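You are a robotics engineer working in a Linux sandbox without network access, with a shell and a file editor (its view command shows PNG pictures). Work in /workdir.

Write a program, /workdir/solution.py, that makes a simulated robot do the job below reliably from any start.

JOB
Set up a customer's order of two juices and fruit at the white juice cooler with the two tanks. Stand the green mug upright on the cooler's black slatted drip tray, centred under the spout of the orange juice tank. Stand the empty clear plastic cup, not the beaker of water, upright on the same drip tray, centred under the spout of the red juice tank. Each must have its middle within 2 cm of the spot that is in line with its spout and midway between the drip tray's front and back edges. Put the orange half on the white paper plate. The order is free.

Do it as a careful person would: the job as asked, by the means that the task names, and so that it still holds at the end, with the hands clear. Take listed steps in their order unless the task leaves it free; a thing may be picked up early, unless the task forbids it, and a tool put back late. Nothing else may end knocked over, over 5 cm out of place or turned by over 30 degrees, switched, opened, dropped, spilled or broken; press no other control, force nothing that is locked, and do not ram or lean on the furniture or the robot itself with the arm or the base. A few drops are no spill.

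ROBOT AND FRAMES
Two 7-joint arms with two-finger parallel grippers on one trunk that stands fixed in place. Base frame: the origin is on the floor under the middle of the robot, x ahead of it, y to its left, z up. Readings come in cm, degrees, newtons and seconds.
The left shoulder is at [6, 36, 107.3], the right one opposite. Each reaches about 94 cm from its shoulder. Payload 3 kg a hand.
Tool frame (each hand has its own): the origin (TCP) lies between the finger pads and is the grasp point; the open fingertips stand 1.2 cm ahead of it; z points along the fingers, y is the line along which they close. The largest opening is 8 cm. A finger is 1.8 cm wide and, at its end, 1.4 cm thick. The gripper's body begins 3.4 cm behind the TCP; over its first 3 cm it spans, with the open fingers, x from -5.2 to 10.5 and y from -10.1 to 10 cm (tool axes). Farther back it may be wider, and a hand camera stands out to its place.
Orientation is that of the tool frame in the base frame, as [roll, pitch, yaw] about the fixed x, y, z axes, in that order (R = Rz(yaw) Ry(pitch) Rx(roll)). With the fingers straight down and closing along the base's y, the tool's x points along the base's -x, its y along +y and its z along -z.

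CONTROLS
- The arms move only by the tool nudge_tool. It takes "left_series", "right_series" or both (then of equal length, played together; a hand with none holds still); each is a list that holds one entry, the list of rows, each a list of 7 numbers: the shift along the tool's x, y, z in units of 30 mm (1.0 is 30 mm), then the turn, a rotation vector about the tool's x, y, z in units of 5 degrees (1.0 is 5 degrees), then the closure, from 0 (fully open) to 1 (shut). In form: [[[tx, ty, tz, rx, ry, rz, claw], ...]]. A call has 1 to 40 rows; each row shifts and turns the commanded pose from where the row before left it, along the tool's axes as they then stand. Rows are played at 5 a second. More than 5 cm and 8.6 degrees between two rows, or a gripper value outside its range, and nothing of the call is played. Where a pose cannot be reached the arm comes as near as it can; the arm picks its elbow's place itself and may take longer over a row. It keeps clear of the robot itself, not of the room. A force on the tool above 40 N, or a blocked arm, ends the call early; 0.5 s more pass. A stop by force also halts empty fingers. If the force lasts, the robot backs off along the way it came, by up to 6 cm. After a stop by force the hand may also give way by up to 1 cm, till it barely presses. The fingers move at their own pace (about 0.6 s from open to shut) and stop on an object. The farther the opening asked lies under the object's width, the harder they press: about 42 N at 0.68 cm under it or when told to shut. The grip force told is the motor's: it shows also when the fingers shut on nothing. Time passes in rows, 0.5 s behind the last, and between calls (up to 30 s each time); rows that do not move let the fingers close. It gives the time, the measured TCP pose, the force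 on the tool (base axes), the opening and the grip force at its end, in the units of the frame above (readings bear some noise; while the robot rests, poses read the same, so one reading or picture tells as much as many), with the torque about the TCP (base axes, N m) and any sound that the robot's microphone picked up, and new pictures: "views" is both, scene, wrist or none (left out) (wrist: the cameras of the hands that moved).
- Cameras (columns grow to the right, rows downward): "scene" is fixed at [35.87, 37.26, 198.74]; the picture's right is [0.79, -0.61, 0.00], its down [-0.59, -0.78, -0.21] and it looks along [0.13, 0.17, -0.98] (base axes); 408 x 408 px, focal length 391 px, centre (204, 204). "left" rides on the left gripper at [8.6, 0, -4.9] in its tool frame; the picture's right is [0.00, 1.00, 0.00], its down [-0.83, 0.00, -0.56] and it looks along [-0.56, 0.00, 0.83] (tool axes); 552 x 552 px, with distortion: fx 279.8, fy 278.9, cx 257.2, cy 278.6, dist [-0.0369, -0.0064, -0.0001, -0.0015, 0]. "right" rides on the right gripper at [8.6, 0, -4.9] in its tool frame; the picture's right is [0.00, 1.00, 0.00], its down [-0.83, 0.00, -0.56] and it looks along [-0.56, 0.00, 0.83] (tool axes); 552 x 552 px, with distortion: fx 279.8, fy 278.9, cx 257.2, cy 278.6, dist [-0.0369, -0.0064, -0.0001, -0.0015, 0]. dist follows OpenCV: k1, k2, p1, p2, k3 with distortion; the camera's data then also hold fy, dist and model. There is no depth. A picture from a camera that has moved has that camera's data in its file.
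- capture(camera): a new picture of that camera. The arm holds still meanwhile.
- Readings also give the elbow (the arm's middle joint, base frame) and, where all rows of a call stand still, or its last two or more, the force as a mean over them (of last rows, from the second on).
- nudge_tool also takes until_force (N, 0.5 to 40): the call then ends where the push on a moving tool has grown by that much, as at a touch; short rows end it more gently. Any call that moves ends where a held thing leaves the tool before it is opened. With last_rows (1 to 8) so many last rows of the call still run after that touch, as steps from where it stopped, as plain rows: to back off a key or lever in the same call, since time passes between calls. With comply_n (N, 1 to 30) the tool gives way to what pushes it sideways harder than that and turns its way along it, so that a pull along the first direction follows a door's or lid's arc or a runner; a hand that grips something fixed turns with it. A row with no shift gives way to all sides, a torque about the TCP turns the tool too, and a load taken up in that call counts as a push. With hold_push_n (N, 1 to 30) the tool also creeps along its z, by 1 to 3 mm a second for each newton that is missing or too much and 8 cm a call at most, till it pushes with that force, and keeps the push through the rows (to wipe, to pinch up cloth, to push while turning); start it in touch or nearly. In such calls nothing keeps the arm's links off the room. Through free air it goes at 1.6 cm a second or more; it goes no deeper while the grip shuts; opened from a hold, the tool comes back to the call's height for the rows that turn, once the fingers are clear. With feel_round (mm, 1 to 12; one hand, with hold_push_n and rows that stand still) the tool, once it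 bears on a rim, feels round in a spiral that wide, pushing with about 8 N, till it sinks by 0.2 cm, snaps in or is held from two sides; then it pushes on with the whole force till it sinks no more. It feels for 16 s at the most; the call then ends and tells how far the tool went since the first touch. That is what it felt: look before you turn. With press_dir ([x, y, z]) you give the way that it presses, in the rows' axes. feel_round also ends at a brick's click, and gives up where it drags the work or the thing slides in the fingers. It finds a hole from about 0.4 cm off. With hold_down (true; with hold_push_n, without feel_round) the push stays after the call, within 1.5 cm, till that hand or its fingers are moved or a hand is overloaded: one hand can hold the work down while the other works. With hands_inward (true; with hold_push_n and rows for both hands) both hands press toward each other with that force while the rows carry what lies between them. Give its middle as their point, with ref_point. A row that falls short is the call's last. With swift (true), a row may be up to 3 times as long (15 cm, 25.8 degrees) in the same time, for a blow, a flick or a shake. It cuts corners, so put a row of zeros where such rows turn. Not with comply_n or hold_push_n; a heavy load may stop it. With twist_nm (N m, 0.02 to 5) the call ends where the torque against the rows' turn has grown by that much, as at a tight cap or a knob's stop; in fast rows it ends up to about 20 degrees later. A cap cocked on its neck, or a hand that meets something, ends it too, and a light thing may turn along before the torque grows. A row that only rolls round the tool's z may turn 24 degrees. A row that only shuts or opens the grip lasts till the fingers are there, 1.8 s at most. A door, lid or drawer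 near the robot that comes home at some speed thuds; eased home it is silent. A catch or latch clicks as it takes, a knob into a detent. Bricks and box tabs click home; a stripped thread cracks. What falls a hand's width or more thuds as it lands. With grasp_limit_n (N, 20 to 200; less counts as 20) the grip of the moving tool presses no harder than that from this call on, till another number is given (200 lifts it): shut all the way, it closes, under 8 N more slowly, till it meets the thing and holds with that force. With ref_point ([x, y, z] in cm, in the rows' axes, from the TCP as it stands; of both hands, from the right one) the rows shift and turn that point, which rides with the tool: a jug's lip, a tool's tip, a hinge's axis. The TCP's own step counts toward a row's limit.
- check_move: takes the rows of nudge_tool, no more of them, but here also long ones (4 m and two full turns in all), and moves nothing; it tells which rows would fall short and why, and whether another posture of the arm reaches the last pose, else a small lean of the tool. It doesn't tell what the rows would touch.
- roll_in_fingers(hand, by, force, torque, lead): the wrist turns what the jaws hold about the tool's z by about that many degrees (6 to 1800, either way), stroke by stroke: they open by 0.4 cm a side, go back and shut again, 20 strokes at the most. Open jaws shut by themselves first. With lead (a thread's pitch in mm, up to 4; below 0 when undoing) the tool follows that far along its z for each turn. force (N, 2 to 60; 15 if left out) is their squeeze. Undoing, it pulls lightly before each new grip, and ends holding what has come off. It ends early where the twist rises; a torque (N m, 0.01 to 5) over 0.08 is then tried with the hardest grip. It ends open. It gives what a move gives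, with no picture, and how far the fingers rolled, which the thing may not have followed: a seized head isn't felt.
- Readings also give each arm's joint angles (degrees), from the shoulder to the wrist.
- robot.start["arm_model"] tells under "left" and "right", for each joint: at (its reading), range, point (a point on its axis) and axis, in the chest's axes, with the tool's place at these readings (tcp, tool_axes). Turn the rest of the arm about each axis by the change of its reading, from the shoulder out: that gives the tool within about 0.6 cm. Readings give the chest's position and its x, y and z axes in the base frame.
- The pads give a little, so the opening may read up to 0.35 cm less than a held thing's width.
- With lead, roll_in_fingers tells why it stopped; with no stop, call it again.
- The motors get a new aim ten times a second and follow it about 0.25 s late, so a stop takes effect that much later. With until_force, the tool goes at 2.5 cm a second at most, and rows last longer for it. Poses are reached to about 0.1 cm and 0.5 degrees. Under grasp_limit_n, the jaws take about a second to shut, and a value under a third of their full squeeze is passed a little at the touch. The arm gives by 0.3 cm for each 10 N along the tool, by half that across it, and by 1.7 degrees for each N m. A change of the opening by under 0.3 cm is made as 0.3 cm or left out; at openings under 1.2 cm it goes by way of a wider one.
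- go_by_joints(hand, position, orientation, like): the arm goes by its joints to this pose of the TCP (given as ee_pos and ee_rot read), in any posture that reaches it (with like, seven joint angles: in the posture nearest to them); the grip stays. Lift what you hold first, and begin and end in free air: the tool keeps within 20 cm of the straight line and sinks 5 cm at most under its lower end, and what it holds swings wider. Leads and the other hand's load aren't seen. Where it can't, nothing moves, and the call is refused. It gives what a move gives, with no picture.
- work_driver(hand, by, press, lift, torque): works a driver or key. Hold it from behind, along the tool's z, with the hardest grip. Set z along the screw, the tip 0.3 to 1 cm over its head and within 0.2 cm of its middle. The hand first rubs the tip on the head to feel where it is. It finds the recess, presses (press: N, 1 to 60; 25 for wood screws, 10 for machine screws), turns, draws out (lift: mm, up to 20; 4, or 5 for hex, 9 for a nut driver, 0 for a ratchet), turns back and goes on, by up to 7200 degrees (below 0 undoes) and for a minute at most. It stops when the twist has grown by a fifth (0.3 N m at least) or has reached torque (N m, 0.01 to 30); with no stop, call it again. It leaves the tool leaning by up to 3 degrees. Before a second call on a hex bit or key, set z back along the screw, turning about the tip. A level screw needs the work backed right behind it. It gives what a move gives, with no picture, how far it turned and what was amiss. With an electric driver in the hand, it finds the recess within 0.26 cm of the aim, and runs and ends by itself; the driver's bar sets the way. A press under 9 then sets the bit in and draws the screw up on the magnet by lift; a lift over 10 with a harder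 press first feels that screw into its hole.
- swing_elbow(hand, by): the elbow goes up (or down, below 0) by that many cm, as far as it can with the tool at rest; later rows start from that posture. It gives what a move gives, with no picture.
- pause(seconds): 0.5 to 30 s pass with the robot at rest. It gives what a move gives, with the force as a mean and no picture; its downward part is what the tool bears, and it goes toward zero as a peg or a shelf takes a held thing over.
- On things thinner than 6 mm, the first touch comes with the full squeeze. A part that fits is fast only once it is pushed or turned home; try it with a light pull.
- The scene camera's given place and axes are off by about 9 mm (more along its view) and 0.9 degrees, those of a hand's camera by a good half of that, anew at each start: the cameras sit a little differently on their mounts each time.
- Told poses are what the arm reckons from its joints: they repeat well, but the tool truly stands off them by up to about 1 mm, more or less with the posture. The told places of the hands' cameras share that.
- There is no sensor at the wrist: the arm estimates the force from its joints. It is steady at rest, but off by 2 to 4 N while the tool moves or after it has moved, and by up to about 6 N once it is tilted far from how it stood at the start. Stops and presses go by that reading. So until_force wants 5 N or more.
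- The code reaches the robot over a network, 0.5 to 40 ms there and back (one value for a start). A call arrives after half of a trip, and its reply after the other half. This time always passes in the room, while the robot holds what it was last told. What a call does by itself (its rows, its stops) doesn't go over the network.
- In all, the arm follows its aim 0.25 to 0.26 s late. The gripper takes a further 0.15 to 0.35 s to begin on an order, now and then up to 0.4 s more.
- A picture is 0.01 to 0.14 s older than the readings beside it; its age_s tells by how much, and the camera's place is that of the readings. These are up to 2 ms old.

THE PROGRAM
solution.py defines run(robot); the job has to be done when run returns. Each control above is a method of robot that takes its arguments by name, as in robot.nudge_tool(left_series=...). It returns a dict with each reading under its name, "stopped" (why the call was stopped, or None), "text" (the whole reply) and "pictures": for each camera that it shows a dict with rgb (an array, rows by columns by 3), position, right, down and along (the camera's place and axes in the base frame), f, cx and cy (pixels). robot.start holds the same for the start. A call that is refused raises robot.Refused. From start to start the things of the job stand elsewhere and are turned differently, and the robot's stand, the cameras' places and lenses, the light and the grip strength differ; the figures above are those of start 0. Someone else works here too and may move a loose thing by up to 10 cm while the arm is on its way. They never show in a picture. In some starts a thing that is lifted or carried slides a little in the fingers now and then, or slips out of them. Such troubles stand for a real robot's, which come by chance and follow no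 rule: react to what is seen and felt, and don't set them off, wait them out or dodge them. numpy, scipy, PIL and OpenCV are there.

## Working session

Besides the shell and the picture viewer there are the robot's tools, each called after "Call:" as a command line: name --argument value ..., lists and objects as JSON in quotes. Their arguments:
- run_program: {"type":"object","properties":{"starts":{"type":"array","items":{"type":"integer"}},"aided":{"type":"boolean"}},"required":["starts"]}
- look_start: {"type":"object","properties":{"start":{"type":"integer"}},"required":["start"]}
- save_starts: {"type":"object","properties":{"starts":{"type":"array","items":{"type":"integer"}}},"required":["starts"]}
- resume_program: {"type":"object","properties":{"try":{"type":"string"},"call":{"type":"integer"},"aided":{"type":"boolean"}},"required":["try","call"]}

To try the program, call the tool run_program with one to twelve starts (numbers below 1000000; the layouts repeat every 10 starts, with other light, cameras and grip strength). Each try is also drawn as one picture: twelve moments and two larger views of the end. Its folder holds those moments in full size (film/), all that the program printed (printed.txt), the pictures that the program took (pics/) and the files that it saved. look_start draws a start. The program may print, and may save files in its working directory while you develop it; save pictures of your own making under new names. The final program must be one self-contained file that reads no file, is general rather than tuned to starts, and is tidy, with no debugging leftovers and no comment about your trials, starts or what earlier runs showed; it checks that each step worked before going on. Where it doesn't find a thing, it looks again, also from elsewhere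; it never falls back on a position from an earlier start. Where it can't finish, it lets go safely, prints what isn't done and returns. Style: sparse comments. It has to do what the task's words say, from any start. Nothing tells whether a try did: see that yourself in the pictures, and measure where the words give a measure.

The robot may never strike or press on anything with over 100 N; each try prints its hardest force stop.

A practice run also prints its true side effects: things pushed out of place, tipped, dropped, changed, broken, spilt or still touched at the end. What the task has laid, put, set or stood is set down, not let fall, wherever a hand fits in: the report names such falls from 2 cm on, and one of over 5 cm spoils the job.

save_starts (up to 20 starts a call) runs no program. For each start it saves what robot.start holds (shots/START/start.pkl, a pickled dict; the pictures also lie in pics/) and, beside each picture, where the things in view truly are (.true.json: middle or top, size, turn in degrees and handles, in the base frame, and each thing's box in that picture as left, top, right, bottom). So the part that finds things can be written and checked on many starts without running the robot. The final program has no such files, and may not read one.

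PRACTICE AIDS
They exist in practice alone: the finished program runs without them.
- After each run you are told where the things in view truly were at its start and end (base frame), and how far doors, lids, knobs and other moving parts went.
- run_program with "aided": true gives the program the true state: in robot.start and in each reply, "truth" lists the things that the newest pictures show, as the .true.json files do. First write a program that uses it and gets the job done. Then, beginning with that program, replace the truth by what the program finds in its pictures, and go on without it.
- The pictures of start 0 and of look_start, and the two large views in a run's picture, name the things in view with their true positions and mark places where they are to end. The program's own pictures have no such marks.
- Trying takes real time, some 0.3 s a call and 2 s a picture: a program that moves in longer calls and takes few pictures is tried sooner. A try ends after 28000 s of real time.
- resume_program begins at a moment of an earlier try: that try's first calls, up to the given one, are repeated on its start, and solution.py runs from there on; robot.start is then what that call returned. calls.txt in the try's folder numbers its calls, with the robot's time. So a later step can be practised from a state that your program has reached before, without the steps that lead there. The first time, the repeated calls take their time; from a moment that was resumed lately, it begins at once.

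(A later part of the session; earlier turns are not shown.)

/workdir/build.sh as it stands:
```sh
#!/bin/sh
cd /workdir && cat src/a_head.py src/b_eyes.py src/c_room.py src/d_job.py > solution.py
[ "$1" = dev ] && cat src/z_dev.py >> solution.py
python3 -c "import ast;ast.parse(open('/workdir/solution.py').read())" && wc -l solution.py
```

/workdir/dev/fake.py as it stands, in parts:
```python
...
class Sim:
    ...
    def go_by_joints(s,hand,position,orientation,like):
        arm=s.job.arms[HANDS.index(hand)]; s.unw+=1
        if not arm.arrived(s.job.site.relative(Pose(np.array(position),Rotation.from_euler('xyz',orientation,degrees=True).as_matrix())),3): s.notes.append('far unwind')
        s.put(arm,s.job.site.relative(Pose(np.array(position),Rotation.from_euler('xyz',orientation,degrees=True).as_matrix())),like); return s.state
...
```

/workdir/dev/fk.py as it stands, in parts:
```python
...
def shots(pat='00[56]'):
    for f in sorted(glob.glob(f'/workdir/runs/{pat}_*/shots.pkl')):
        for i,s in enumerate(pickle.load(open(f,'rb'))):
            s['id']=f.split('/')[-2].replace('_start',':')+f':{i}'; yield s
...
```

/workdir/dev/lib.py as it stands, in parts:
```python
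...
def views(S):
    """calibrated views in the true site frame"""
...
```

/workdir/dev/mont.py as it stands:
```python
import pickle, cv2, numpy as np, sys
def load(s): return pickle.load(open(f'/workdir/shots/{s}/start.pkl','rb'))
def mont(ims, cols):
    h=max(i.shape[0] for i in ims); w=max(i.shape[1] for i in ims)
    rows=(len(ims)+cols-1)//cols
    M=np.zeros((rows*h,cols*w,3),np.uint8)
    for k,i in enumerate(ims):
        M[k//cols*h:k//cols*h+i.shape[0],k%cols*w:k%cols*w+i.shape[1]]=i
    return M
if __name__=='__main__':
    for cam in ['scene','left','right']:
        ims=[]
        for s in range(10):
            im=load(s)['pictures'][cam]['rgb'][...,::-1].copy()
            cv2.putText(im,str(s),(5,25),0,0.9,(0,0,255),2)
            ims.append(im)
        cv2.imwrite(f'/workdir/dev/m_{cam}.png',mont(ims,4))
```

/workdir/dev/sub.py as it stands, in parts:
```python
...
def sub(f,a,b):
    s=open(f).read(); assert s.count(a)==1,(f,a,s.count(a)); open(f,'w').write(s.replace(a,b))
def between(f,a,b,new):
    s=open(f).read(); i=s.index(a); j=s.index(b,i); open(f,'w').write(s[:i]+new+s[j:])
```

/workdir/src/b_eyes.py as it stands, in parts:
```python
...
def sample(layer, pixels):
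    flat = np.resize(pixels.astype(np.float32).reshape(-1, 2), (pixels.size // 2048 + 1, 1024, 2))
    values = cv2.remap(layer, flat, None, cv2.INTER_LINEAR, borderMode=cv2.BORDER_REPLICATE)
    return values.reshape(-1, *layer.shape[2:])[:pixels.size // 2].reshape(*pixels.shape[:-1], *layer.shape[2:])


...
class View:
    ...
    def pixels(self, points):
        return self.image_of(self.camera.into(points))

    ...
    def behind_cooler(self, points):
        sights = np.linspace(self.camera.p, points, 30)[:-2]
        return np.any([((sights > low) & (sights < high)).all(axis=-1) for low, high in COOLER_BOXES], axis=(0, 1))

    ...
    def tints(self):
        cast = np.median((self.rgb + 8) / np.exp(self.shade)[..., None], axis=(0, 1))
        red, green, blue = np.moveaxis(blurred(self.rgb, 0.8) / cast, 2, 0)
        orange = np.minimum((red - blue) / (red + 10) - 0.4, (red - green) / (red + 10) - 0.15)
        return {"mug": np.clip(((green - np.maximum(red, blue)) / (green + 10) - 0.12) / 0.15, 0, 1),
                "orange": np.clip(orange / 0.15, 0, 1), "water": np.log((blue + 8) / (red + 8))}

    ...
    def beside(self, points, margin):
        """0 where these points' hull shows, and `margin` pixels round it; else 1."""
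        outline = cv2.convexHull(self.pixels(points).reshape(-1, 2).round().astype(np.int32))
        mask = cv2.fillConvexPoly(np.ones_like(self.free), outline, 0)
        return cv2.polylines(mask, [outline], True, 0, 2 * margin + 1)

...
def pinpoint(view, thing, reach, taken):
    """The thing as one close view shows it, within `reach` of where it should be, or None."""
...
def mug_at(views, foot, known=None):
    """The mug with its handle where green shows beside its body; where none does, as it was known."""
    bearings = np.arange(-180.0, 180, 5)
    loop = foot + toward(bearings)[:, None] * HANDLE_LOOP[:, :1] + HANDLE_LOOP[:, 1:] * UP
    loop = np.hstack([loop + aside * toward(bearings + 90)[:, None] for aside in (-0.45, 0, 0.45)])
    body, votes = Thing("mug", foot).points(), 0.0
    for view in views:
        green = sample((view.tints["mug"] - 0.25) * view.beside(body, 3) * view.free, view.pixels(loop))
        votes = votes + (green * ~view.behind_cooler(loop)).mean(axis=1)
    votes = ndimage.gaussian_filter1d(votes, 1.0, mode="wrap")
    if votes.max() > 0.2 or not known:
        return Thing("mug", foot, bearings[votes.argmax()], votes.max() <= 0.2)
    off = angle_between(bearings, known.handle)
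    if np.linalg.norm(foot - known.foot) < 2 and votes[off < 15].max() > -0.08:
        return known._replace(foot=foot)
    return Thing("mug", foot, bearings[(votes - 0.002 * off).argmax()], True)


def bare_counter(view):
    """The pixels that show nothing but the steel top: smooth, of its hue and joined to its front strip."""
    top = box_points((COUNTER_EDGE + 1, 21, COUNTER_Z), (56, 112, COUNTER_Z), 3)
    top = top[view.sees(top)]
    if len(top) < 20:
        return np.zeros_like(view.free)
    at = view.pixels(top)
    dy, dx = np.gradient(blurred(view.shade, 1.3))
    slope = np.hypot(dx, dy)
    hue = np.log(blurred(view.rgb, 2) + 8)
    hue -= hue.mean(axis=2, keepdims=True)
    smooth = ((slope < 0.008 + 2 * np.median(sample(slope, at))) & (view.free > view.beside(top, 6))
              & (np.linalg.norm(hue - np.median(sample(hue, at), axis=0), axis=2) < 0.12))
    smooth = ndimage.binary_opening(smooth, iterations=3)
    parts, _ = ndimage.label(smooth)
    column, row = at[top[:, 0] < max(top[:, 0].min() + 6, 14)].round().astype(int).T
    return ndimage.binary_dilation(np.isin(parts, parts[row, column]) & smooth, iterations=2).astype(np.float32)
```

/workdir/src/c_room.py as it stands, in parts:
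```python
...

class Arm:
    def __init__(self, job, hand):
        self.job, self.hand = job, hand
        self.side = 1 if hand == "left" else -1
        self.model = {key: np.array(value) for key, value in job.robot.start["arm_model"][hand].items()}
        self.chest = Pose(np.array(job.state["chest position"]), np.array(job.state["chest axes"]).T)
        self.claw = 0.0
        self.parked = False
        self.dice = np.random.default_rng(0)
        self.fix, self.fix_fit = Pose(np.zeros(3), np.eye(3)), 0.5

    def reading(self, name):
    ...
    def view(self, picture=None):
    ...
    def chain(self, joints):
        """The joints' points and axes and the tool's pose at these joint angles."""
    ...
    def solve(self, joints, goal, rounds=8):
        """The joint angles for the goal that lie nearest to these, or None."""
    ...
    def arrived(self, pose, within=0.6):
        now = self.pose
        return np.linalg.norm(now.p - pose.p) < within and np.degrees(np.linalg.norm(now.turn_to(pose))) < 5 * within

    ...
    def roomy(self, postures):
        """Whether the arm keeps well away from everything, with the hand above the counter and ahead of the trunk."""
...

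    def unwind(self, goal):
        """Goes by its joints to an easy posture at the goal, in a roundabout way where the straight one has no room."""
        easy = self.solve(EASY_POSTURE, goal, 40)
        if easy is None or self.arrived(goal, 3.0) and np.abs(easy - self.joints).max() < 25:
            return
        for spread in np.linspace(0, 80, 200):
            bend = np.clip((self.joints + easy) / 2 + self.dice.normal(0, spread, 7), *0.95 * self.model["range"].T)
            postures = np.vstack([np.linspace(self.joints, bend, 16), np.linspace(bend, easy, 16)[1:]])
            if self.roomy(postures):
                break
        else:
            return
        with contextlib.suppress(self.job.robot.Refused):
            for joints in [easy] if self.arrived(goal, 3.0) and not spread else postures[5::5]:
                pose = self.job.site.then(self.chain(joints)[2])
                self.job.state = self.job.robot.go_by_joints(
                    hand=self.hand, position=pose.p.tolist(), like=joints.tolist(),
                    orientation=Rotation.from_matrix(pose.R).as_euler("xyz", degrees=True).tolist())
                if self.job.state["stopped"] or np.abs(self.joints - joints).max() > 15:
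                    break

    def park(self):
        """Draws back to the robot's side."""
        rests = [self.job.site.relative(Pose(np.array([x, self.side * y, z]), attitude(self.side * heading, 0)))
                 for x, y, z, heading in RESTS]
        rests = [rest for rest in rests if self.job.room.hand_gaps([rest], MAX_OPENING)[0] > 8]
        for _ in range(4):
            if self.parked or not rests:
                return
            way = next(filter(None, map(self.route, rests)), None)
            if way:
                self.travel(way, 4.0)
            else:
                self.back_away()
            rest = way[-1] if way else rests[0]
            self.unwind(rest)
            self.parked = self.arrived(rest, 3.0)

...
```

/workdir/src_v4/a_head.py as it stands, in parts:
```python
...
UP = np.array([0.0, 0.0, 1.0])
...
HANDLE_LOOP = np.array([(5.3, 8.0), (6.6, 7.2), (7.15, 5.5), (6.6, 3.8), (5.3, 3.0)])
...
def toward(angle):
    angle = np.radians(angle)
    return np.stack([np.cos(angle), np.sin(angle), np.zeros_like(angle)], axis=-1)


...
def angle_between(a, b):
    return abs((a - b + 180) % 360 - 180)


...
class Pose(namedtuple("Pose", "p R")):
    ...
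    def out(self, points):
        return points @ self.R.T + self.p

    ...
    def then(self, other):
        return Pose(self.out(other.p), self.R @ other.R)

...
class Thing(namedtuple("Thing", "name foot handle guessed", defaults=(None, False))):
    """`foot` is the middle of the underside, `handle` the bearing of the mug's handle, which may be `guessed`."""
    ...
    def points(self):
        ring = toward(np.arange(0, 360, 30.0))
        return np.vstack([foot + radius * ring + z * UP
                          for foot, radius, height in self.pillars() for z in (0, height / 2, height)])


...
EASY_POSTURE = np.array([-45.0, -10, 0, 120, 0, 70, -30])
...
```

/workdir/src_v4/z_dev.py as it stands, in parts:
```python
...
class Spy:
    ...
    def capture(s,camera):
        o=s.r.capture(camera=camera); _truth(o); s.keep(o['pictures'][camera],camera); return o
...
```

View /tmp/h184.png

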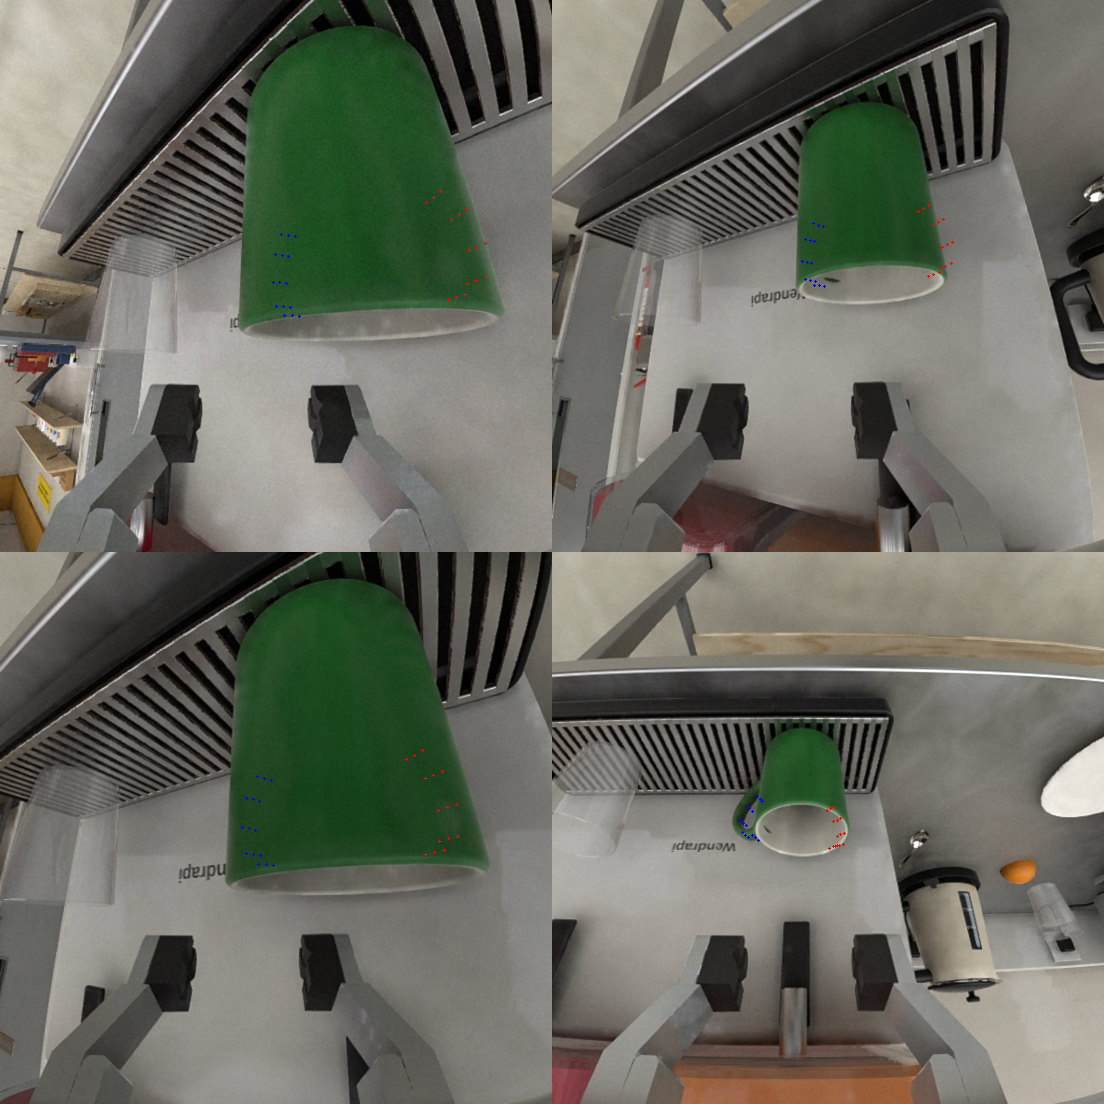

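```bash
cd /workdir; cp -r src src_v5; cd dev; cat > t43.py <<'E'
from lib import *
import lib, multiprocessing as mp
def votes_of(view,foot,grow,margin):
    bearings = np.arange(-180.0, 180, 5)
    loop = foot + toward(bearings)[:, None] * HANDLE_LOOP[:, :1] + HANDLE_LOOP[:, 1:] * UP
    loop = np.hstack([loop + aside * toward(bearings + 90)[:, None] for aside in (-0.45, 0, 0.45)])
    body=foot+(Thing("mug", foot).points()-foot)*(grow,grow,1)
    green = sample((view.tints["mug"] - 0.25) * view.beside(body, margin) * view.free, view.pixels(loop))
    v=ndimage.gaussian_filter1d((green * ~view.behind_cooler(loop)).mean(axis=1),1,mode='wrap')
    return v,bearings
def one(f):
    S=pickle.load(open(f,'rb')); out=[]
    idx=[i for i,s in enumerate(S) if 'mug' in s['tag'] and 'mug' in s['things'] and s['cam']!='scene']
    if not idx: return out
    try: V=views(S)
    except Exception as e: return out
    for i in idx:
        v=V[i]; k=Thing(*S[i]['things']['mug']); t=pinpoint(v,k,3.0,())
        if not t: continue
        r=[]
        for g,m in ((1,3),(1.1,2),(1.15,1)):
            vo,b=votes_of(v,t.foot,g,m); far=angle_between(b,k.handle)>40
            r.append((b[vo.argmax()],vo.max(),vo[far].max()))
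        out.append((f.split('/')[-2],i,S[i]['tag'],np.linalg.norm(v.camera.p-t.foot-9*UP),k.handle,r))
    return out
if __name__=='__main__':
    fs=sorted(glob.glob('/workdir/runs/01[789]_*/shots.pkl')+glob.glob('/workdir/runs/02[01]_*/shots.pkl'))
    with mp.Pool(4) as p: R=[x for o in p.map(one,fs) for x in o]
    pickle.dump(R,open('/tmp/handles.pkl','wb')); print(len(R))
    for j in range(3):
        print(j,'seen',sum(x[5][j][1]>0.2 for x in R),'far>0.1',sum(x[5][j][2]>0.1 for x in R),'far>0.2',sum(x[5][j][2]>0.2 for x in R))
    for x in R:
        if max(r[2] for r in x[5])>0.08: print(x[0],x[1],x[2],'d%.0f'%x[3],x[4],[(int(a),round(float(b),2),round(float(c),2)) for a,b,c in x[5]])
E
nproc; OMP_NUM_THREADS=1 timeout 560 python3 t43.py
```

```text
2
189
0 seen 143 far>0.1 22 far>0.2 2
1 seen 137 far>0.1 10 far>0.2 1
2 seen 130 far>0.1 10 far>0.2 1
017_start100 13 transfer mug d12 -80.0 [(-75, 0.52, 0.09), (-75, 0.52, 0.06), (-75, 0.51, 0.07)]
017_start101 13 transfer mug d12 -90.0 [(-95, 0.26, 0.11), (-95, 0.26, 0.03), (-95, 0.26, 0.02)]
017_start102 13 transfer mug d12 -80.0 [(-75, 0.46, 0.12), (-75, 0.45, 0.11), (-75, 0.44, 0.1)]
017_start105 13 transfer mug d11 -75.0 [(-80, 0.27, 0.14), (-80, 0.26, 0.05), (-80, 0.27, 0.05)]
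017_start107 13 transfer mug d12 -75.0 [(-75, 0.45, 0.09), (-75, 0.44, 0.09), (-75, 0.44, 0.08)]
017_start108 13 transfer mug d12 -75.0 [(-75, 0.31, 0.14), (-75, 0.3, 0.14), (-75, 0.3, 0.13)]
018_start111 12 approach mug d11 -90.0 [(-50, 0.22, 0.14), (-105, 0.1, 0.02), (-105, 0.1, 0.02)]
018_start112 13 transfer mug d11 -75.0 [(-75, 0.28, 0.15), (-80, 0.27, 0.15), (-80, 0.26, 0.11)]
018_start116 17 transfer mug d12 -75.0 [(-80, 0.27, 0.14), (-80, 0.27, 0.14), (-80, 0.27, 0.11)]
018_start119 16 transfer mug d11 -75.0 [(-75, 0.29, 0.13), (-75, 0.28, 0.12), (-75, 0.28, 0.12)]
019_start121 16 transfer mug d11 -90.0 [(-90, 0.22, 0.15), (-90, 0.22, 0.15), (-90, 0.22, 0.15)]
019_start123 16 transfer mug d12 -80.0 [(-80, 0.47, 0.1), (-80, 0.34, 0.06), (-80, 0.27, 0.06)]
019_start124 12 approach mug d10 -90.0 [(0, 0.11, 0.11), (-95, 0.0, 0.0), (-95, 0.0, 0.0)]
019_start125 14 transfer mug d12 -80.0 [(-75, 0.14, 0.1), (-75, 0.13, 0.09), (-80, 0.12, 0.09)]
019_start127 21 transfer mug d12 -75.0 [(-75, 0.4, 0.09), (-75, 0.4, 0.09), (-75, 0.39, 0.04)]
019_start129 13 transfer mug d12 -75.0 [(-75, 0.3, 0.14), (-75, 0.29, 0.1), (-75, 0.29, 0.1)]
020_start127 16 transfer mug d12 -60.0 [(-60, 0.45, 0.09), (-65, 0.34, 0.07), (-60, 0.3, 0.07)]
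020_start140 13 transfer mug d12 -80.0 [(-75, 0.47, 0.1), (-75, 0.47, 0.1), (-75, 0.46, 0.1)]
020_start144 16 transfer mug d12 -60.0 [(-85, 0.22, 0.14), (160, 0.09, 0.09), (160, 0.01, 0.01)]
020_start147 13 transfer mug d12 -75.0 [(-80, 0.43, 0.12), (-80, 0.44, 0.08), (-80, 0.43, 0.07)]
020_start157 13 transfer mug d11 -75.0 [(-80, 0.1, 0.08), (-80, 0.1, 0.08), (-80, 0.1, 0.08)]
021_start150 16 transfer mug d12 -75.0 [(-70, 0.24, 0.11), (-75, 0.22, 0.09), (-75, 0.22, 0.09)]
021_start151 17 transfer mug d12 -80.0 [(-90, 0.26, 0.11), (-90, 0.26, 0.05), (-90, 0.26, 0.05)]
021_start153 16 transfer mug d12 -95.0 [(-95, 0.29, 0.19), (-95, 0.29, 0.19), (-95, 0.28, 0.17)]
021_start155 15 approach mug d12 -70.0 [(-75, 0.29, 0.11), (-75, 0.2, 0.09), (-75, 0.16, 0.06)]
021_start155 16 transfer mug d12 -70.0 [(175, 0.15, 0.15), (175, 0.13, 0.13), (175, 0.1, 0.1)]
021_start156 13 transfer mug d11 -75.0 [(-75, 0.26, 0.12), (-75, 0.25, 0.1), (-75, 0.25, 0.1)]
021_start158 13 transfer mug d10 -75.0 [(-50, 0.11, 0.09), (-85, 0.09, 0.09), (-85, 0.1, 0.09)]
021_start184 16 transfer mug d11 -55.0 [(35, 0.24, 0.24), (145, 0.08, 0.08), (145, 0.03, 0.03)]
021_start184 18 approach mug d11 35.0 [(50, 0.34, 0.17), (50, 0.17, 0.1), (50, 0.08, 0.05)]
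021_start184 19 look_for mug d24 35.0 [(-70, 0.44, 0.44), (-70, 0.31, 0.31), (-70, 0.3, 0.3)]
```

```bash
cd /workdir/dev; python3 - <<'E'
from sub import *
sub(B,'''    body, votes = Thing("mug", foot).points(), 0.0
''','''    body, votes = foot + (Thing("mug", foot).points() - foot) * (1.1, 1.1, 1), 0.0
''')
sub(B,'view.beside(body, 3) * view.free','view.beside(body, 2) * view.free')
between(B,'''    if votes.max() > 0.2 or not known:''','''def bare_counter''','''    off = angle_between(bearings, known.handle if known else bearings)
    stayed = known and np.linalg.norm(foot - known.foot) < 2 and votes[off < 15].max() > -0.08
    if stayed and not known.guessed:
        votes[off > 40] -= 0.08
    if votes.max() > 0.2:
        return Thing("mug", foot, bearings[votes.argmax()])
    return known._replace(foot=foot) if stayed else Thing("mug", foot, bearings[(votes - 0.002 * off).argmax()], True)


''')
between(C,'''    def unwind(self, goal):''','''    def park(self):''','''    def unwind(self, goal):
        """Goes by its joints to an easy posture at the goal, in a roundabout way where the straight one has no room."""
        easy = self.solve(EASY_POSTURE, goal, 40)
        if easy is None or self.arrived(goal, 3.0) and np.abs(easy - self.joints).max() < 25:
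            return
        for spread in np.linspace(0, 80, 200):
            bend = np.clip((self.joints + easy) / 2 + self.dice.normal(0, spread, 7), *0.95 * self.model["range"].T)
            corners = [self.joints, bend, easy] if spread else [self.joints, easy]
            if self.roomy([self.joints, *joint_steps(corners, 4)]):
                break
        else:
            return
        # On a long move go_by_joints may take a way of its own, so it is given short ones.
        with contextlib.suppress(self.job.robot.Refused):
            for joints in joint_steps(corners, 30):
                pose = self.job.site.then(self.chain(joints)[2])
                self.job.state = self.job.robot.go_by_joints(
                    hand=self.hand, position=pose.p.tolist(), like=joints.tolist(),
                    orientation=Rotation.from_matrix(pose.R).as_euler("xyz", degrees=True).tolist())
                if self.job.state["stopped"] or np.abs(self.joints - joints).max() > 15:
                    break

''')
sub(C,'''

class Arm:
''','''

def joint_steps(corners, step):
    return [joints for a, b in zip(corners, corners[1:])
            for joints in np.linspace(a, b, 2 + int(np.abs(b - a).max() / step))[1:]]


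class Arm:
''')
E
cat sub.py; grep -n "def mug_at" -A22 ../src/b_eyes.py; grep -n "def unwind" -A26 ../src/c_room.py; cd ..; sed -n 55,85p runs/021_start207/calls.txt | tr '\n' ';'; ls runs | grep -i "start63"
```

```text
A,B,C,D,Z=['/workdir/src/'+n+'.py' for n in('a_head','b_eyes','c_room','d_job','z_dev')]
def sub(f,a,b):
    s=open(f).read(); assert s.count(a)==1,(f,a,s.count(a)); open(f,'w').write(s.replace(a,b))
def between(f,a,b,new):
    s=open(f).read(); i=s.index(a); j=s.index(b,i); open(f,'w').write(s[:i]+new+s[j:])
358:def mug_at(views, foot, known=None):
359-    """The mug with its handle where green shows beside its body; where none does, as it was known."""
360-    bearings = np.arange(-180.0, 180, 5)
361-    loop = foot + toward(bearings)[:, None] * HANDLE_LOOP[:, :1] + HANDLE_LOOP[:, 1:] * UP
362-    loop = np.hstack([loop + aside * toward(bearings + 90)[:, None] for aside in (-0.45, 0, 0.45)])
363-    body, votes = foot + (Thing("mug", foot).points() - foot) * (1.1, 1.1, 1), 0.0
364-    for view in views:
365-        green = sample((view.tints["mug"] - 0.25) * view.beside(body, 2) * view.free, view.pixels(loop))
366-        votes = votes + (green * ~view.behind_cooler(loop)).mean(axis=1)
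367-    votes = ndimage.gaussian_filter1d(votes, 1.0, mode="wrap")
368-    off = angle_between(bearings, known.handle if known else bearings)
369-    stayed = known and np.linalg.norm(foot - known.foot) < 2 and votes[off < 15].max() > -0.08
370-    if stayed and not known.guessed:
371-        votes[off > 40] -= 0.08
372-    if votes.max() > 0.2:
373-        return Thing("mug", foot, bearings[votes.argmax()])
374-    return known._replace(foot=foot) if stayed else Thing("mug", foot, bearings[(votes - 0.002 * off).argmax()], True)
375-
376-
377-def bare_counter(view):
378-    """The pixels that show nothing but the steel top: smooth, of its hue and joined to its front strip."""
379-    top = box_points((COUNTER_EDGE + 1, 21, COUNTER_Z), (56, 112, COUNTER_Z), 3)
380-    top = top[view.sees(top)]
350:    def unwind(self, goal):
351-        """Goes by its joints to an easy posture at the goal, in a roundabout way where the straight one has no room."""
352-        easy = self.solve(EASY_POSTURE, goal, 40)
353-        if easy is None or self.arrived(goal, 3.0) and np.abs(easy - self.joints).max() < 25:
354-            return
355-        for spread in np.linspace(0, 80, 200):
356-            bend = np.clip((self.joints + easy) / 2 + self.dice.normal(0, spread, 7), *0.95 * self.model["range"].T)
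357-            corners = [self.joints, bend, easy] if spread else [self.joints, easy]
358-            if self.roomy([self.joints, *joint_steps(corners, 4)]):
359-                break
360-        else:
361-            return
362-        # On a long move go_by_joints may take a way of its own, so it is given short ones.
363-        with contextlib.suppress(self.job.robot.Refused):
364-            for joints in joint_steps(corners, 30):
365-                pose = self.job.site.then(self.chain(joints)[2])
366-                self.job.state = self.job.robot.go_by_joints(
367-                    hand=self.hand, position=pose.p.tolist(), like=joints.tolist(),
368-                    orientation=Rotation.from_matrix(pose.R).as_euler("xyz", degrees=True).tolist())
369-                if self.job.state["stopped"] or np.abs(self.joints - joints).max() > 15:
370-                    break
371-
372-    def park(self):
373-        """Draws back to the robot's side."""
374-        rests = [self.job.site.relative(Pose(np.array([x, self.side * y, z]), attitude(self.side * heading, 0)))
375-                 for x, y, z, heading in RESTS]
376-        rests = [rest for rest in rests if self.job.room.hand_gaps([rest], MAX_OPENING)[0] > 8]
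55 108.5 s nudge_tool;56 108.5 s capture;57 112.0 s nudge_tool;58 112.0 s capture;59 113.0 s nudge_tool;60 114.1 s check_move;61 114.2 s check_move;62 115.4 s nudge_tool;63 116.3 s nudge_tool;64 116.4 s capture;65 117.7 s check_move;66 117.8 s check_move;67 118.9 s nudge_tool;68 119.9 s nudge_tool;69 119.9 s capture;70 123.3 s nudge_tool;71 123.4 s capture;72 126.0 s nudge_tool;73 127.7 s nudge_tool;74 128.8 s nudge_tool;75 133.5 s nudge_tool;76 135.2 s nudge_tool;77 136.2 s nudge_tool;78 137.7 s nudge_tool;79 139.2 s nudge_tool;80 139.5 s check_move;81 140.8 s nudge_tool;82 140.9 s capture;83 141.2 s check_move;84 142.5 s nudge_tool;85 142.6 s capture;015_start63
016_start63
```

```bash
cd /workdir; cat > solution.py <<'E'
def run(robot):
    print(robot.start.keys())
    robot.pause(seconds=2)
    robot.capture(camera="left")
    robot.capture(camera="scene")
E
```

```text
(no output)
```

Call:
resume_program --try "021_start207" --call 81 --aided true

```text
start 207: the program ran to its end; ended at 143 s after 3 calls; force stops 0; side effects: tea mug tipped; picture: runs/022_start207/film.png
truly, at the start (base frame, cm): mug middle [42.1, 6.4, 84.7], turned -90.0 degrees; left juice cooler drip tray top [46.5, -27.0, 84.2], turned -90.0 degrees; clear drink cup middle [45.8, -11.7, 84.8], turned 173.0 degrees; right juice cooler drip tray top [46.5, -47.0, 84.2], turned -90.0 degrees; orange half middle [73.3, 24.0, 81.7], turned 27.0 degrees; paper plate middle [57.7, 41.7, 80.9], turned 98.0 degrees; kettle lid middle [87.1, 3.5, 101.5], turned to -0.0 degrees (shut 0.0, open 82.0); water beaker middle [90.0, 32.0, 86.0], turned -90.0 degrees; pau bun middle [59.4, 56.8, 81.9]; bun steamer power switch middle [69.9, 57.0, 83.1], turned to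 -24.0 degrees (shut -24.0, open 24.0); teaspoon middle [71.0, -7.0, 80.7], turned -180.0 degrees; kettle switch middle [77.3, -1.7, 83.8], turned to 0.0 degrees (shut 0.0, open 14.0); kettle middle [87.0, 0.7, 91.4], turned -90.0 degrees
truly, at the end (base frame, cm): mug middle [44.2, -11.5, 84.5], turned -90.0 degrees; left juice cooler drip tray top [46.5, -27.0, 84.2], turned -90.0 degrees; clear drink cup middle [46.8, -47.2, 89.0], turned 171.0 degrees; right juice cooler drip tray top [46.5, -47.0, 84.2], turned -90.0 degrees; orange half middle [73.3, 24.0, 81.7], turned 27.0 degrees; paper plate middle [57.7, 41.7, 80.9], turned 98.0 degrees; left juice cooler paddle middle [50.6, -27.0, 103.6], turned to -0.0 degrees (shut 0.0, open 22.0); right juice cooler paddle middle [50.6, -47.0, 103.6], turned to -0.0 degrees (shut 0.0, open 22.0); teaspoon middle [71.0, -7.0, 80.7], turned -180.0 degrees; kettle switch middle [77.3, -1.7, 83.8], turned to 0.0 degrees (shut 0.0, open 14.0)
truly, parts that move: kettle lid turns from 0 (shut) to 82 (open) degrees: -0 at the start, -0 to -0 on the way, -0 at the end; bun steamer power switch turns from -24 (shut) to 24 (open) degrees: -24 at the start, -24 to -24 on the way, -24 at the end; kettle switch turns from 0 (shut) to 14 (open) degrees: 0 at the start, 0 to 0 on the way, 0 at the end; bun steamer door turns from 0 (shut) to 110 (open) degrees: 0 at the start, 0 to 0 on the way, 0 at the end; left juice cooler paddle turns from 0 (shut) to 22 (open) degrees: -0 at the start, -0 to -0 on the way, -0 at the end; right juice cooler paddle turns from 0 (shut) to 22 (open) degrees: -0 at the start, -0 to -0 on the way, -0 at the end
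dict_keys(['stopped', 'text', 'time_s', 'left_ee_pos', 'left_ee_rot', 'left_ft_force', 'left_torque', 'left_width', 'left_finger_force', 'left_joint angles', 'left_elbow', 'right_ee_pos', 'right_ee_rot', 'right_ft_force', 'right_torque', 'right_width', 'right_finger_force', 'right_joint angles', 'right_elbow', "left joints allow a turn about the tool's z of", 'chest position', 'chest axes', 'truth', 'pictures', 'arm_model'])
```

```bash
cd /workdir; ./build.sh dev; ls runs/022_start207 runs/022_start207/pics; grep -v "rows ->" runs/015_start63/log.txt | grep -n "slipped\|mug" | cut -c1-200 | head -12;  grep -c slipped runs/016_start63/log.txt; cd dev; cat > t44.py <<'E'
from lib import *
ims=[]
S=pickle.load(open('/workdir/runs/021_start207/shots.pkl','rb'))
for i in (16,17,19,23): ims.append(S[i]['pic']['rgb'][...,::-1])
S=pickle.load(open('/workdir/runs/015_start63/shots.pkl','rb'))
k=[i for i,s in enumerate(S) if 'look_for mug' in s['tag']]; print(k)
for i in k[:2]: ims.append(S[i]['pic']['rgb'][...,::-1])
cv2.imwrite('/tmp/tipped.png',cv2.resize(mont(ims,3),None,fx=.8,fy=.8))
E
python3 t44.py; grep -h "slipped" ../runs/0*/log.txt | grep "carry(" | sed 's/.*carry(<\(left\|right\) \([a-z]*\).*/\2/' | sort | uniq -c; ls ../runs | wc -l
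```

```text
1567 solution.py
runs/022_start207:
calls.txt
film
film.png
pics
printed.txt
solution.py

runs/022_start207/pics:
103_left.json
103_left.png
104_scene.json
104_scene.png
9:[33/85] survey((view7, view7, view7)) -> None plate [ 4.1 70.6 80. ] None TRUE [ 4.35 70.49 80.  ] h None tilt 0; orange [18.5 42.6 80. ] None TRUE [18.7  42.65 80.  ] h None tilt 0; mug [11.7 31.4 
22:[108/281]     choose(mug) -> (<left mug [11.7 31.4 80. ] h -90.0 (30, 1, False) 0.0->15.0>, (P[-14.5  65.1 108.4], P[ 9.7 34.9 98.9]))
23:[116/299]     update(mug, view11) -> 0.29 now [11.83 31.66 80.  ] h -95.0 miss 24.85 TRUE [11.92 31.76 80.  ] h -91 tilt 0
24:[120/310]   approach(mug) -> <left mug [11.8 31.7 80. ] h -95.0 (30, 1, False) 0.0->15.0>
25:[124/322]   pick_up(<left mug [11.8 31.7 80. ] h -95.0 (30, 1, False) 0.0->15.0>) -> None
26:[136/357]     let_go(<left mug [11.8 31.7 80. ] h -95.0 (30, 1, False) 0.0->15.0>) -> None
27:[136/357]   carry(<left mug [11.8 31.7 80. ] h -95.0 (30, 1, False) 0.0->15.0>, [22]) TROUBLE the mug slipped out of the fingers
28:[136/357] transfer(mug) TROUBLE the mug slipped out of the fingers
30:[138/363]   update(mug, view13) -> None now [ 1.86 26.46 80.  ] h -95.0 miss 16.89 TRUE [-2.91 26.27 76.9 ] h -25 tilt 89
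32:[139/370]   update(mug, view14) -> None now [ 1.86 26.46 80.  ] h -95.0 miss 16.89 TRUE [-2.91 26.27 76.9 ] h -25 tilt 89
34:[142/379]   update(mug, view15) -> None now [ 1.86 26.46 80.  ] h -95.0 miss 16.89 TRUE [-2.91 26.27 76.9 ] h -25 tilt 89
45:[179/500] look_for(mug) -> None
0
[13, 14, 15]
      3 mug
      8 orange
115
```

View /tmp/tipped.png

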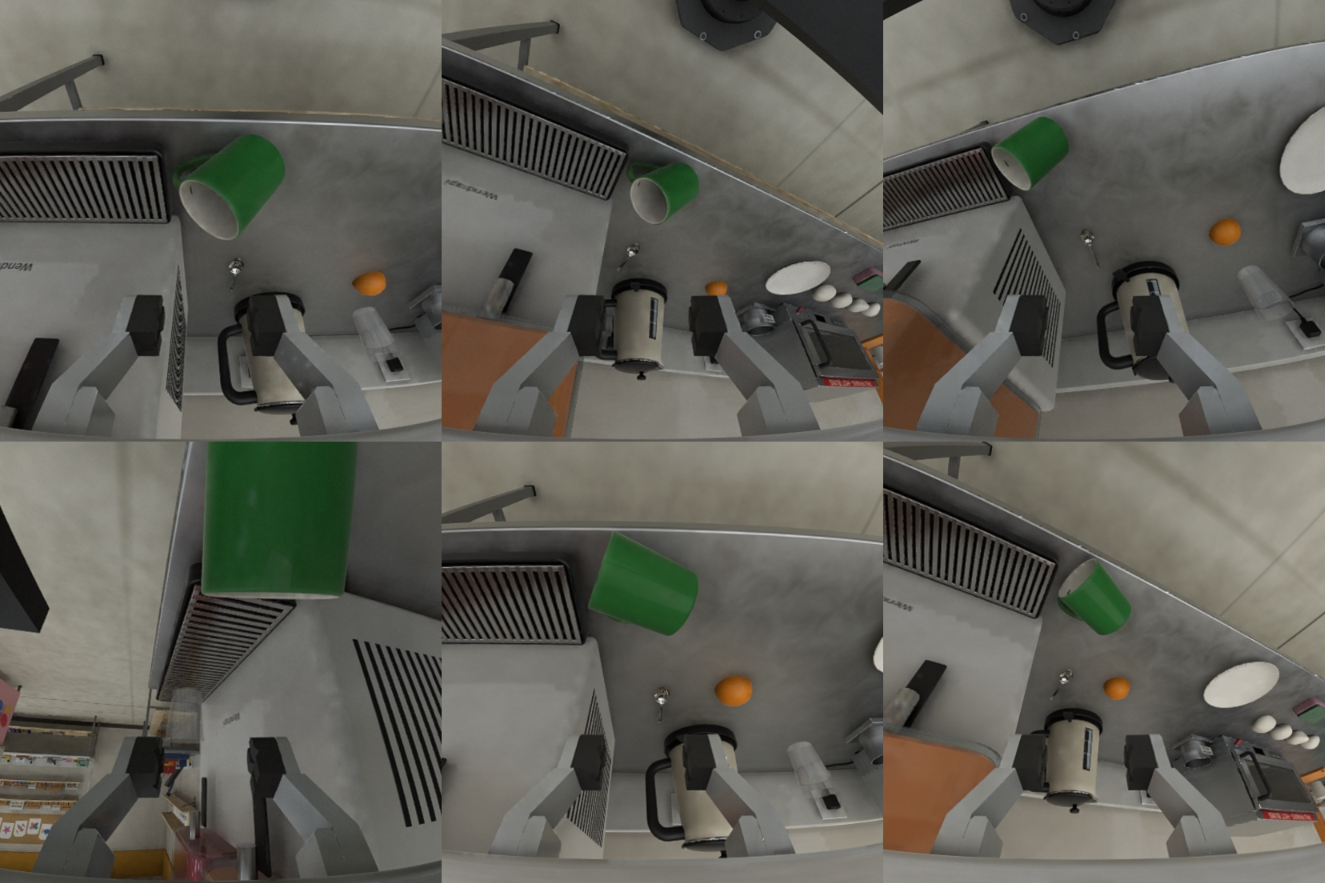

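```bash
cd /workdir; for f in $(grep -l "carry(<[a-z]* mug.*slipped" runs/0*/log.txt); do echo $f; grep -B12 "carry(<[a-z]* mug.*slipped" $f | cut -c1-200 | head -10; done; for f in $(grep -l "carry(<[a-z]* orange.*slipped" runs/0*/log.txt); do echo $f; grep -B9 "carry(<[a-z]* orange.*slipped" $f | grep "pick_up\|left the tool\|w 0.0"| cut -c1-170 | head -3; done; python3 - <<'E'
import json
for t in json.load(open('/workdir/runs/022_start207/pics/103_left.json')).items(): print(str(t)[:150])
E
```

```text
runs/015_start63/log.txt
[116/299]     update(mug, view11) -> 0.29 now [11.83 31.66 80.  ] h -95.0 miss 24.85 TRUE [11.92 31.76 80.  ] h -91 tilt 0
[116/309]       left 7 rows -> [11.9 35.1 92.4] w 3.64 F [-1.4, 3.0, 0.4]  
[120/310]   approach(mug) -> <left mug [11.8 31.7 80. ] h -95.0 (30, 1, False) 0.0->15.0>
[120/317]       left 10 rows -> [11.9 35.1 87.9] w 3.64 F [-0.4, 2.5, 2.2]  
[123/322]       left 3 rows -> [11.9 35.1 88. ] w 0.62 F [-1.4, 3.2, 3.9]  
[124/322]   pick_up(<left mug [11.8 31.7 80. ] h -95.0 (30, 1, False) 0.0->15.0>) -> None
[124/327]       left 4 rows -> [11.8 35.1 91.2] w 0.62 F [-0.4, 1.9, -3.1]  
[126/345]       left 12 rows -> [ 1.5 29.9 95.6] w 0.0 F [1.6, 2.3, 0.3] stopped in row 10 (left hand): the held thing left the tool; the commanded pose is now the measured one 
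[132/348]       left 2 rows -> [ 1.5 29.9 97.5] w 0.0 F [0.7, 2.6, 0.0]  
[133/352]       left 3 rows -> [ 1.5 29.9 97.5] w 3.61 F [0.5, 2.1, 0.3]  
runs/017_start104/log.txt
[108/299]       left 7 rows -> [ 7.5 26.8 92.5] w 3.58 F [-1.8, -0.4, 0.4]  
[112/301]   approach(mug) -> <left mug [10.9 27.8 80. ] h -85.0 (38, -1, False) -75.0->-45.0>
[112/308]       left 10 rows -> [ 7.6 26.9 87.9] w 3.58 F [-1.3, -0.3, 0.5]  
[115/312]       left 3 rows -> [ 7.6 26.9 87.9] w 0.64 F [-1.1, -1.4, 1.9]  
[117/312]   pick_up(<left mug [10.9 27.8 80. ] h -85.0 (38, -1, False) -75.0->-45.0>) -> None
[117/316]       left 3 rows -> [ 7.5 27.  90.1] w 0.64 F [-2.0, -0.2, -3.0]  
[118/341]       left 13 rows -> [-3.6 26.5 90.6] w 0.36 F [-2.1, 0.4, 0.0]  
[126/346]       left 10 rows -> [-3.4 22.8 93.2] w 0.0 F [-1.7, -0.3, -0.2] stopped in row 4 (left hand): the held thing left the tool; the commanded pose is now the measured one 
[127/350]       left 2 rows -> [-3.4 22.8 95.2] w 0.0 F [-1.4, 0.7, -0.6]  
[129/354]       left 3 rows -> [-3.4 22.8 95.2] w 3.6 F [-1.3, 0.6, -0.6]  
runs/021_start207/log.txt
[120/343]       left 7 rows -> [-3.5 43.6 92.5] w 3.56 F [0.3, -0.6, 1.7]  
[123/344]   approach(mug) -> <left mug [-3.5 40.  80. ] h -90.0 (30, 1, False) 0.0->15.0>
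[123/351]       left 10 rows -> [-3.5 43.5 87.9] w 3.56 F [1.2, -0.2, 2.3]  
[126/356]       left 3 rows -> [-3.6 43.5 88. ] w 0.65 F [1.0, -0.8, 3.7]  
[128/356]   pick_up(<left mug [-3.5 40.  80. ] h -90.0 (30, 1, False) 0.0->15.0>) -> None
[128/360]       left 3 rows -> [-3.6 43.5 90.3] w 0.65 F [1.5, 1.0, -2.7]  
[129/375]       left 7 rows -> [-2.6 33.3 90.3] w 0.65 F [2.8, 0.3, -1.1]  
[134/381]       left 11 rows -> [-2.2 27.3 94.6] w 0.0 F [2.1, 0.5, -0.6] stopped in row 7 (left hand): the held thing left the tool; the commanded pose is now the measured one 
[135/384]       left 2 rows -> [-2.2 27.3 96.5] w 0.0 F [4.6, 1.1, -0.6]  
[136/388]       left 3 rows -> [-2.2 27.3 96.5] w 3.6 F [4.4, 1.2, -0.5]  
runs/010_start53/log.txt
[139/364]   pick_up(<left orange [20.1 43.2 80. ] h None (25, 0, True) -7.5->-7.5>) -> None
[141/372]       left 22 rows -> [15.3 51.9 85.2] w 4.97 F [1.3, -1.1, -0.1] stopped in row 7 (left hand): the held thing left the tool; the commanded pose is now the meas
[170/442]   pick_up(<left orange [16.9 49.7 80. ] h None (25, 0, True) 0.0->0.0>) -> None
runs/010_start56/log.txt
[191/511]   pick_up(<left orange [26.8 56.5 80. ] h None (18, 0, False) 0.0->0.0>) -> None
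[191/517]       left 4 rows -> [26.8 56.5 85. ] w 5.52 F [-0.2, -1.1, -0.9] stopped in row 4 (left hand): the held thing left the tool; the commanded pose is now the meas
runs/014_start57/log.txt
[185/523]   pick_up(<left orange [26.3 61.8 80. ] h None (0, 0, False) -30.0->-30.0>) -> None
[187/531]       left 15 rows -> [22.5 65.9 84.9] w 5.08 F [-0.3, 0.2, 2.2] stopped in row 4 (left hand): the held thing left the tool; the commanded pose is now the measu
runs/015_start63/log.txt
[202/572]   pick_up(<left orange [19.  43.1 80. ] h None (25, 0, True) -7.5->-7.5>) -> None
[203/582]       left 19 rows -> [18.5 44.1 85.1] w 4.62 F [0.1, 0.1, 0.1] stopped in row 1 (left hand): the held thing left the tool; the commanded pose is now the measur
runs/020_start177/log.txt
[185/529]   pick_up(<left orange [26.5 61.5 80. ] h None (0, 0, False) 0.0->0.0>) -> None
[185/533]       left 4 rows -> [26.5 61.4 84.8] w 5.82 F [-0.4, -0.3, -0.3] stopped in row 4 (left hand): the held thing left the tool; the commanded pose is now the meas
runs/021_start152/log.txt
[131/368]   pick_up(<left orange [26.3 65.7 80. ] h None (0, 0, False) 0.0->0.0>) -> None
[131/372]       left 4 rows -> [26.3 65.6 84.8] w 4.77 F [-0.5, -0.4, -0.5] stopped in row 4 (left hand): the held thing left the tool; the commanded pose is now the meas
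runs/021_start155/log.txt
[191/519]   pick_up(<left orange [37.6 56.1 80. ] h None (46, 0, True) -30.0->-22.5>) -> None
[191/523]       left 4 rows -> [37.6 56.2 85. ] w 5.06 F [-0.8, -0.4, -1.1] stopped in row 4 (left hand): the held thing left the tool; the commanded pose is now the meas
('position', [29.66, -13.26, 106.39])
('right', [-0.0049, 1.0, 0.0037])
('down', [0.7152, 0.0009, 0.6988])
('along', [0.6988, 0.006, -0.7152])
('f', 279.8)
('cx', 257.2)
('cy', 278.6)
('fy', 278.9)
('dist', [-0.0369, -0.0064, -0.0001, -0.0015, 0])
('model', 'radial')
('age_s', 0.089)
```

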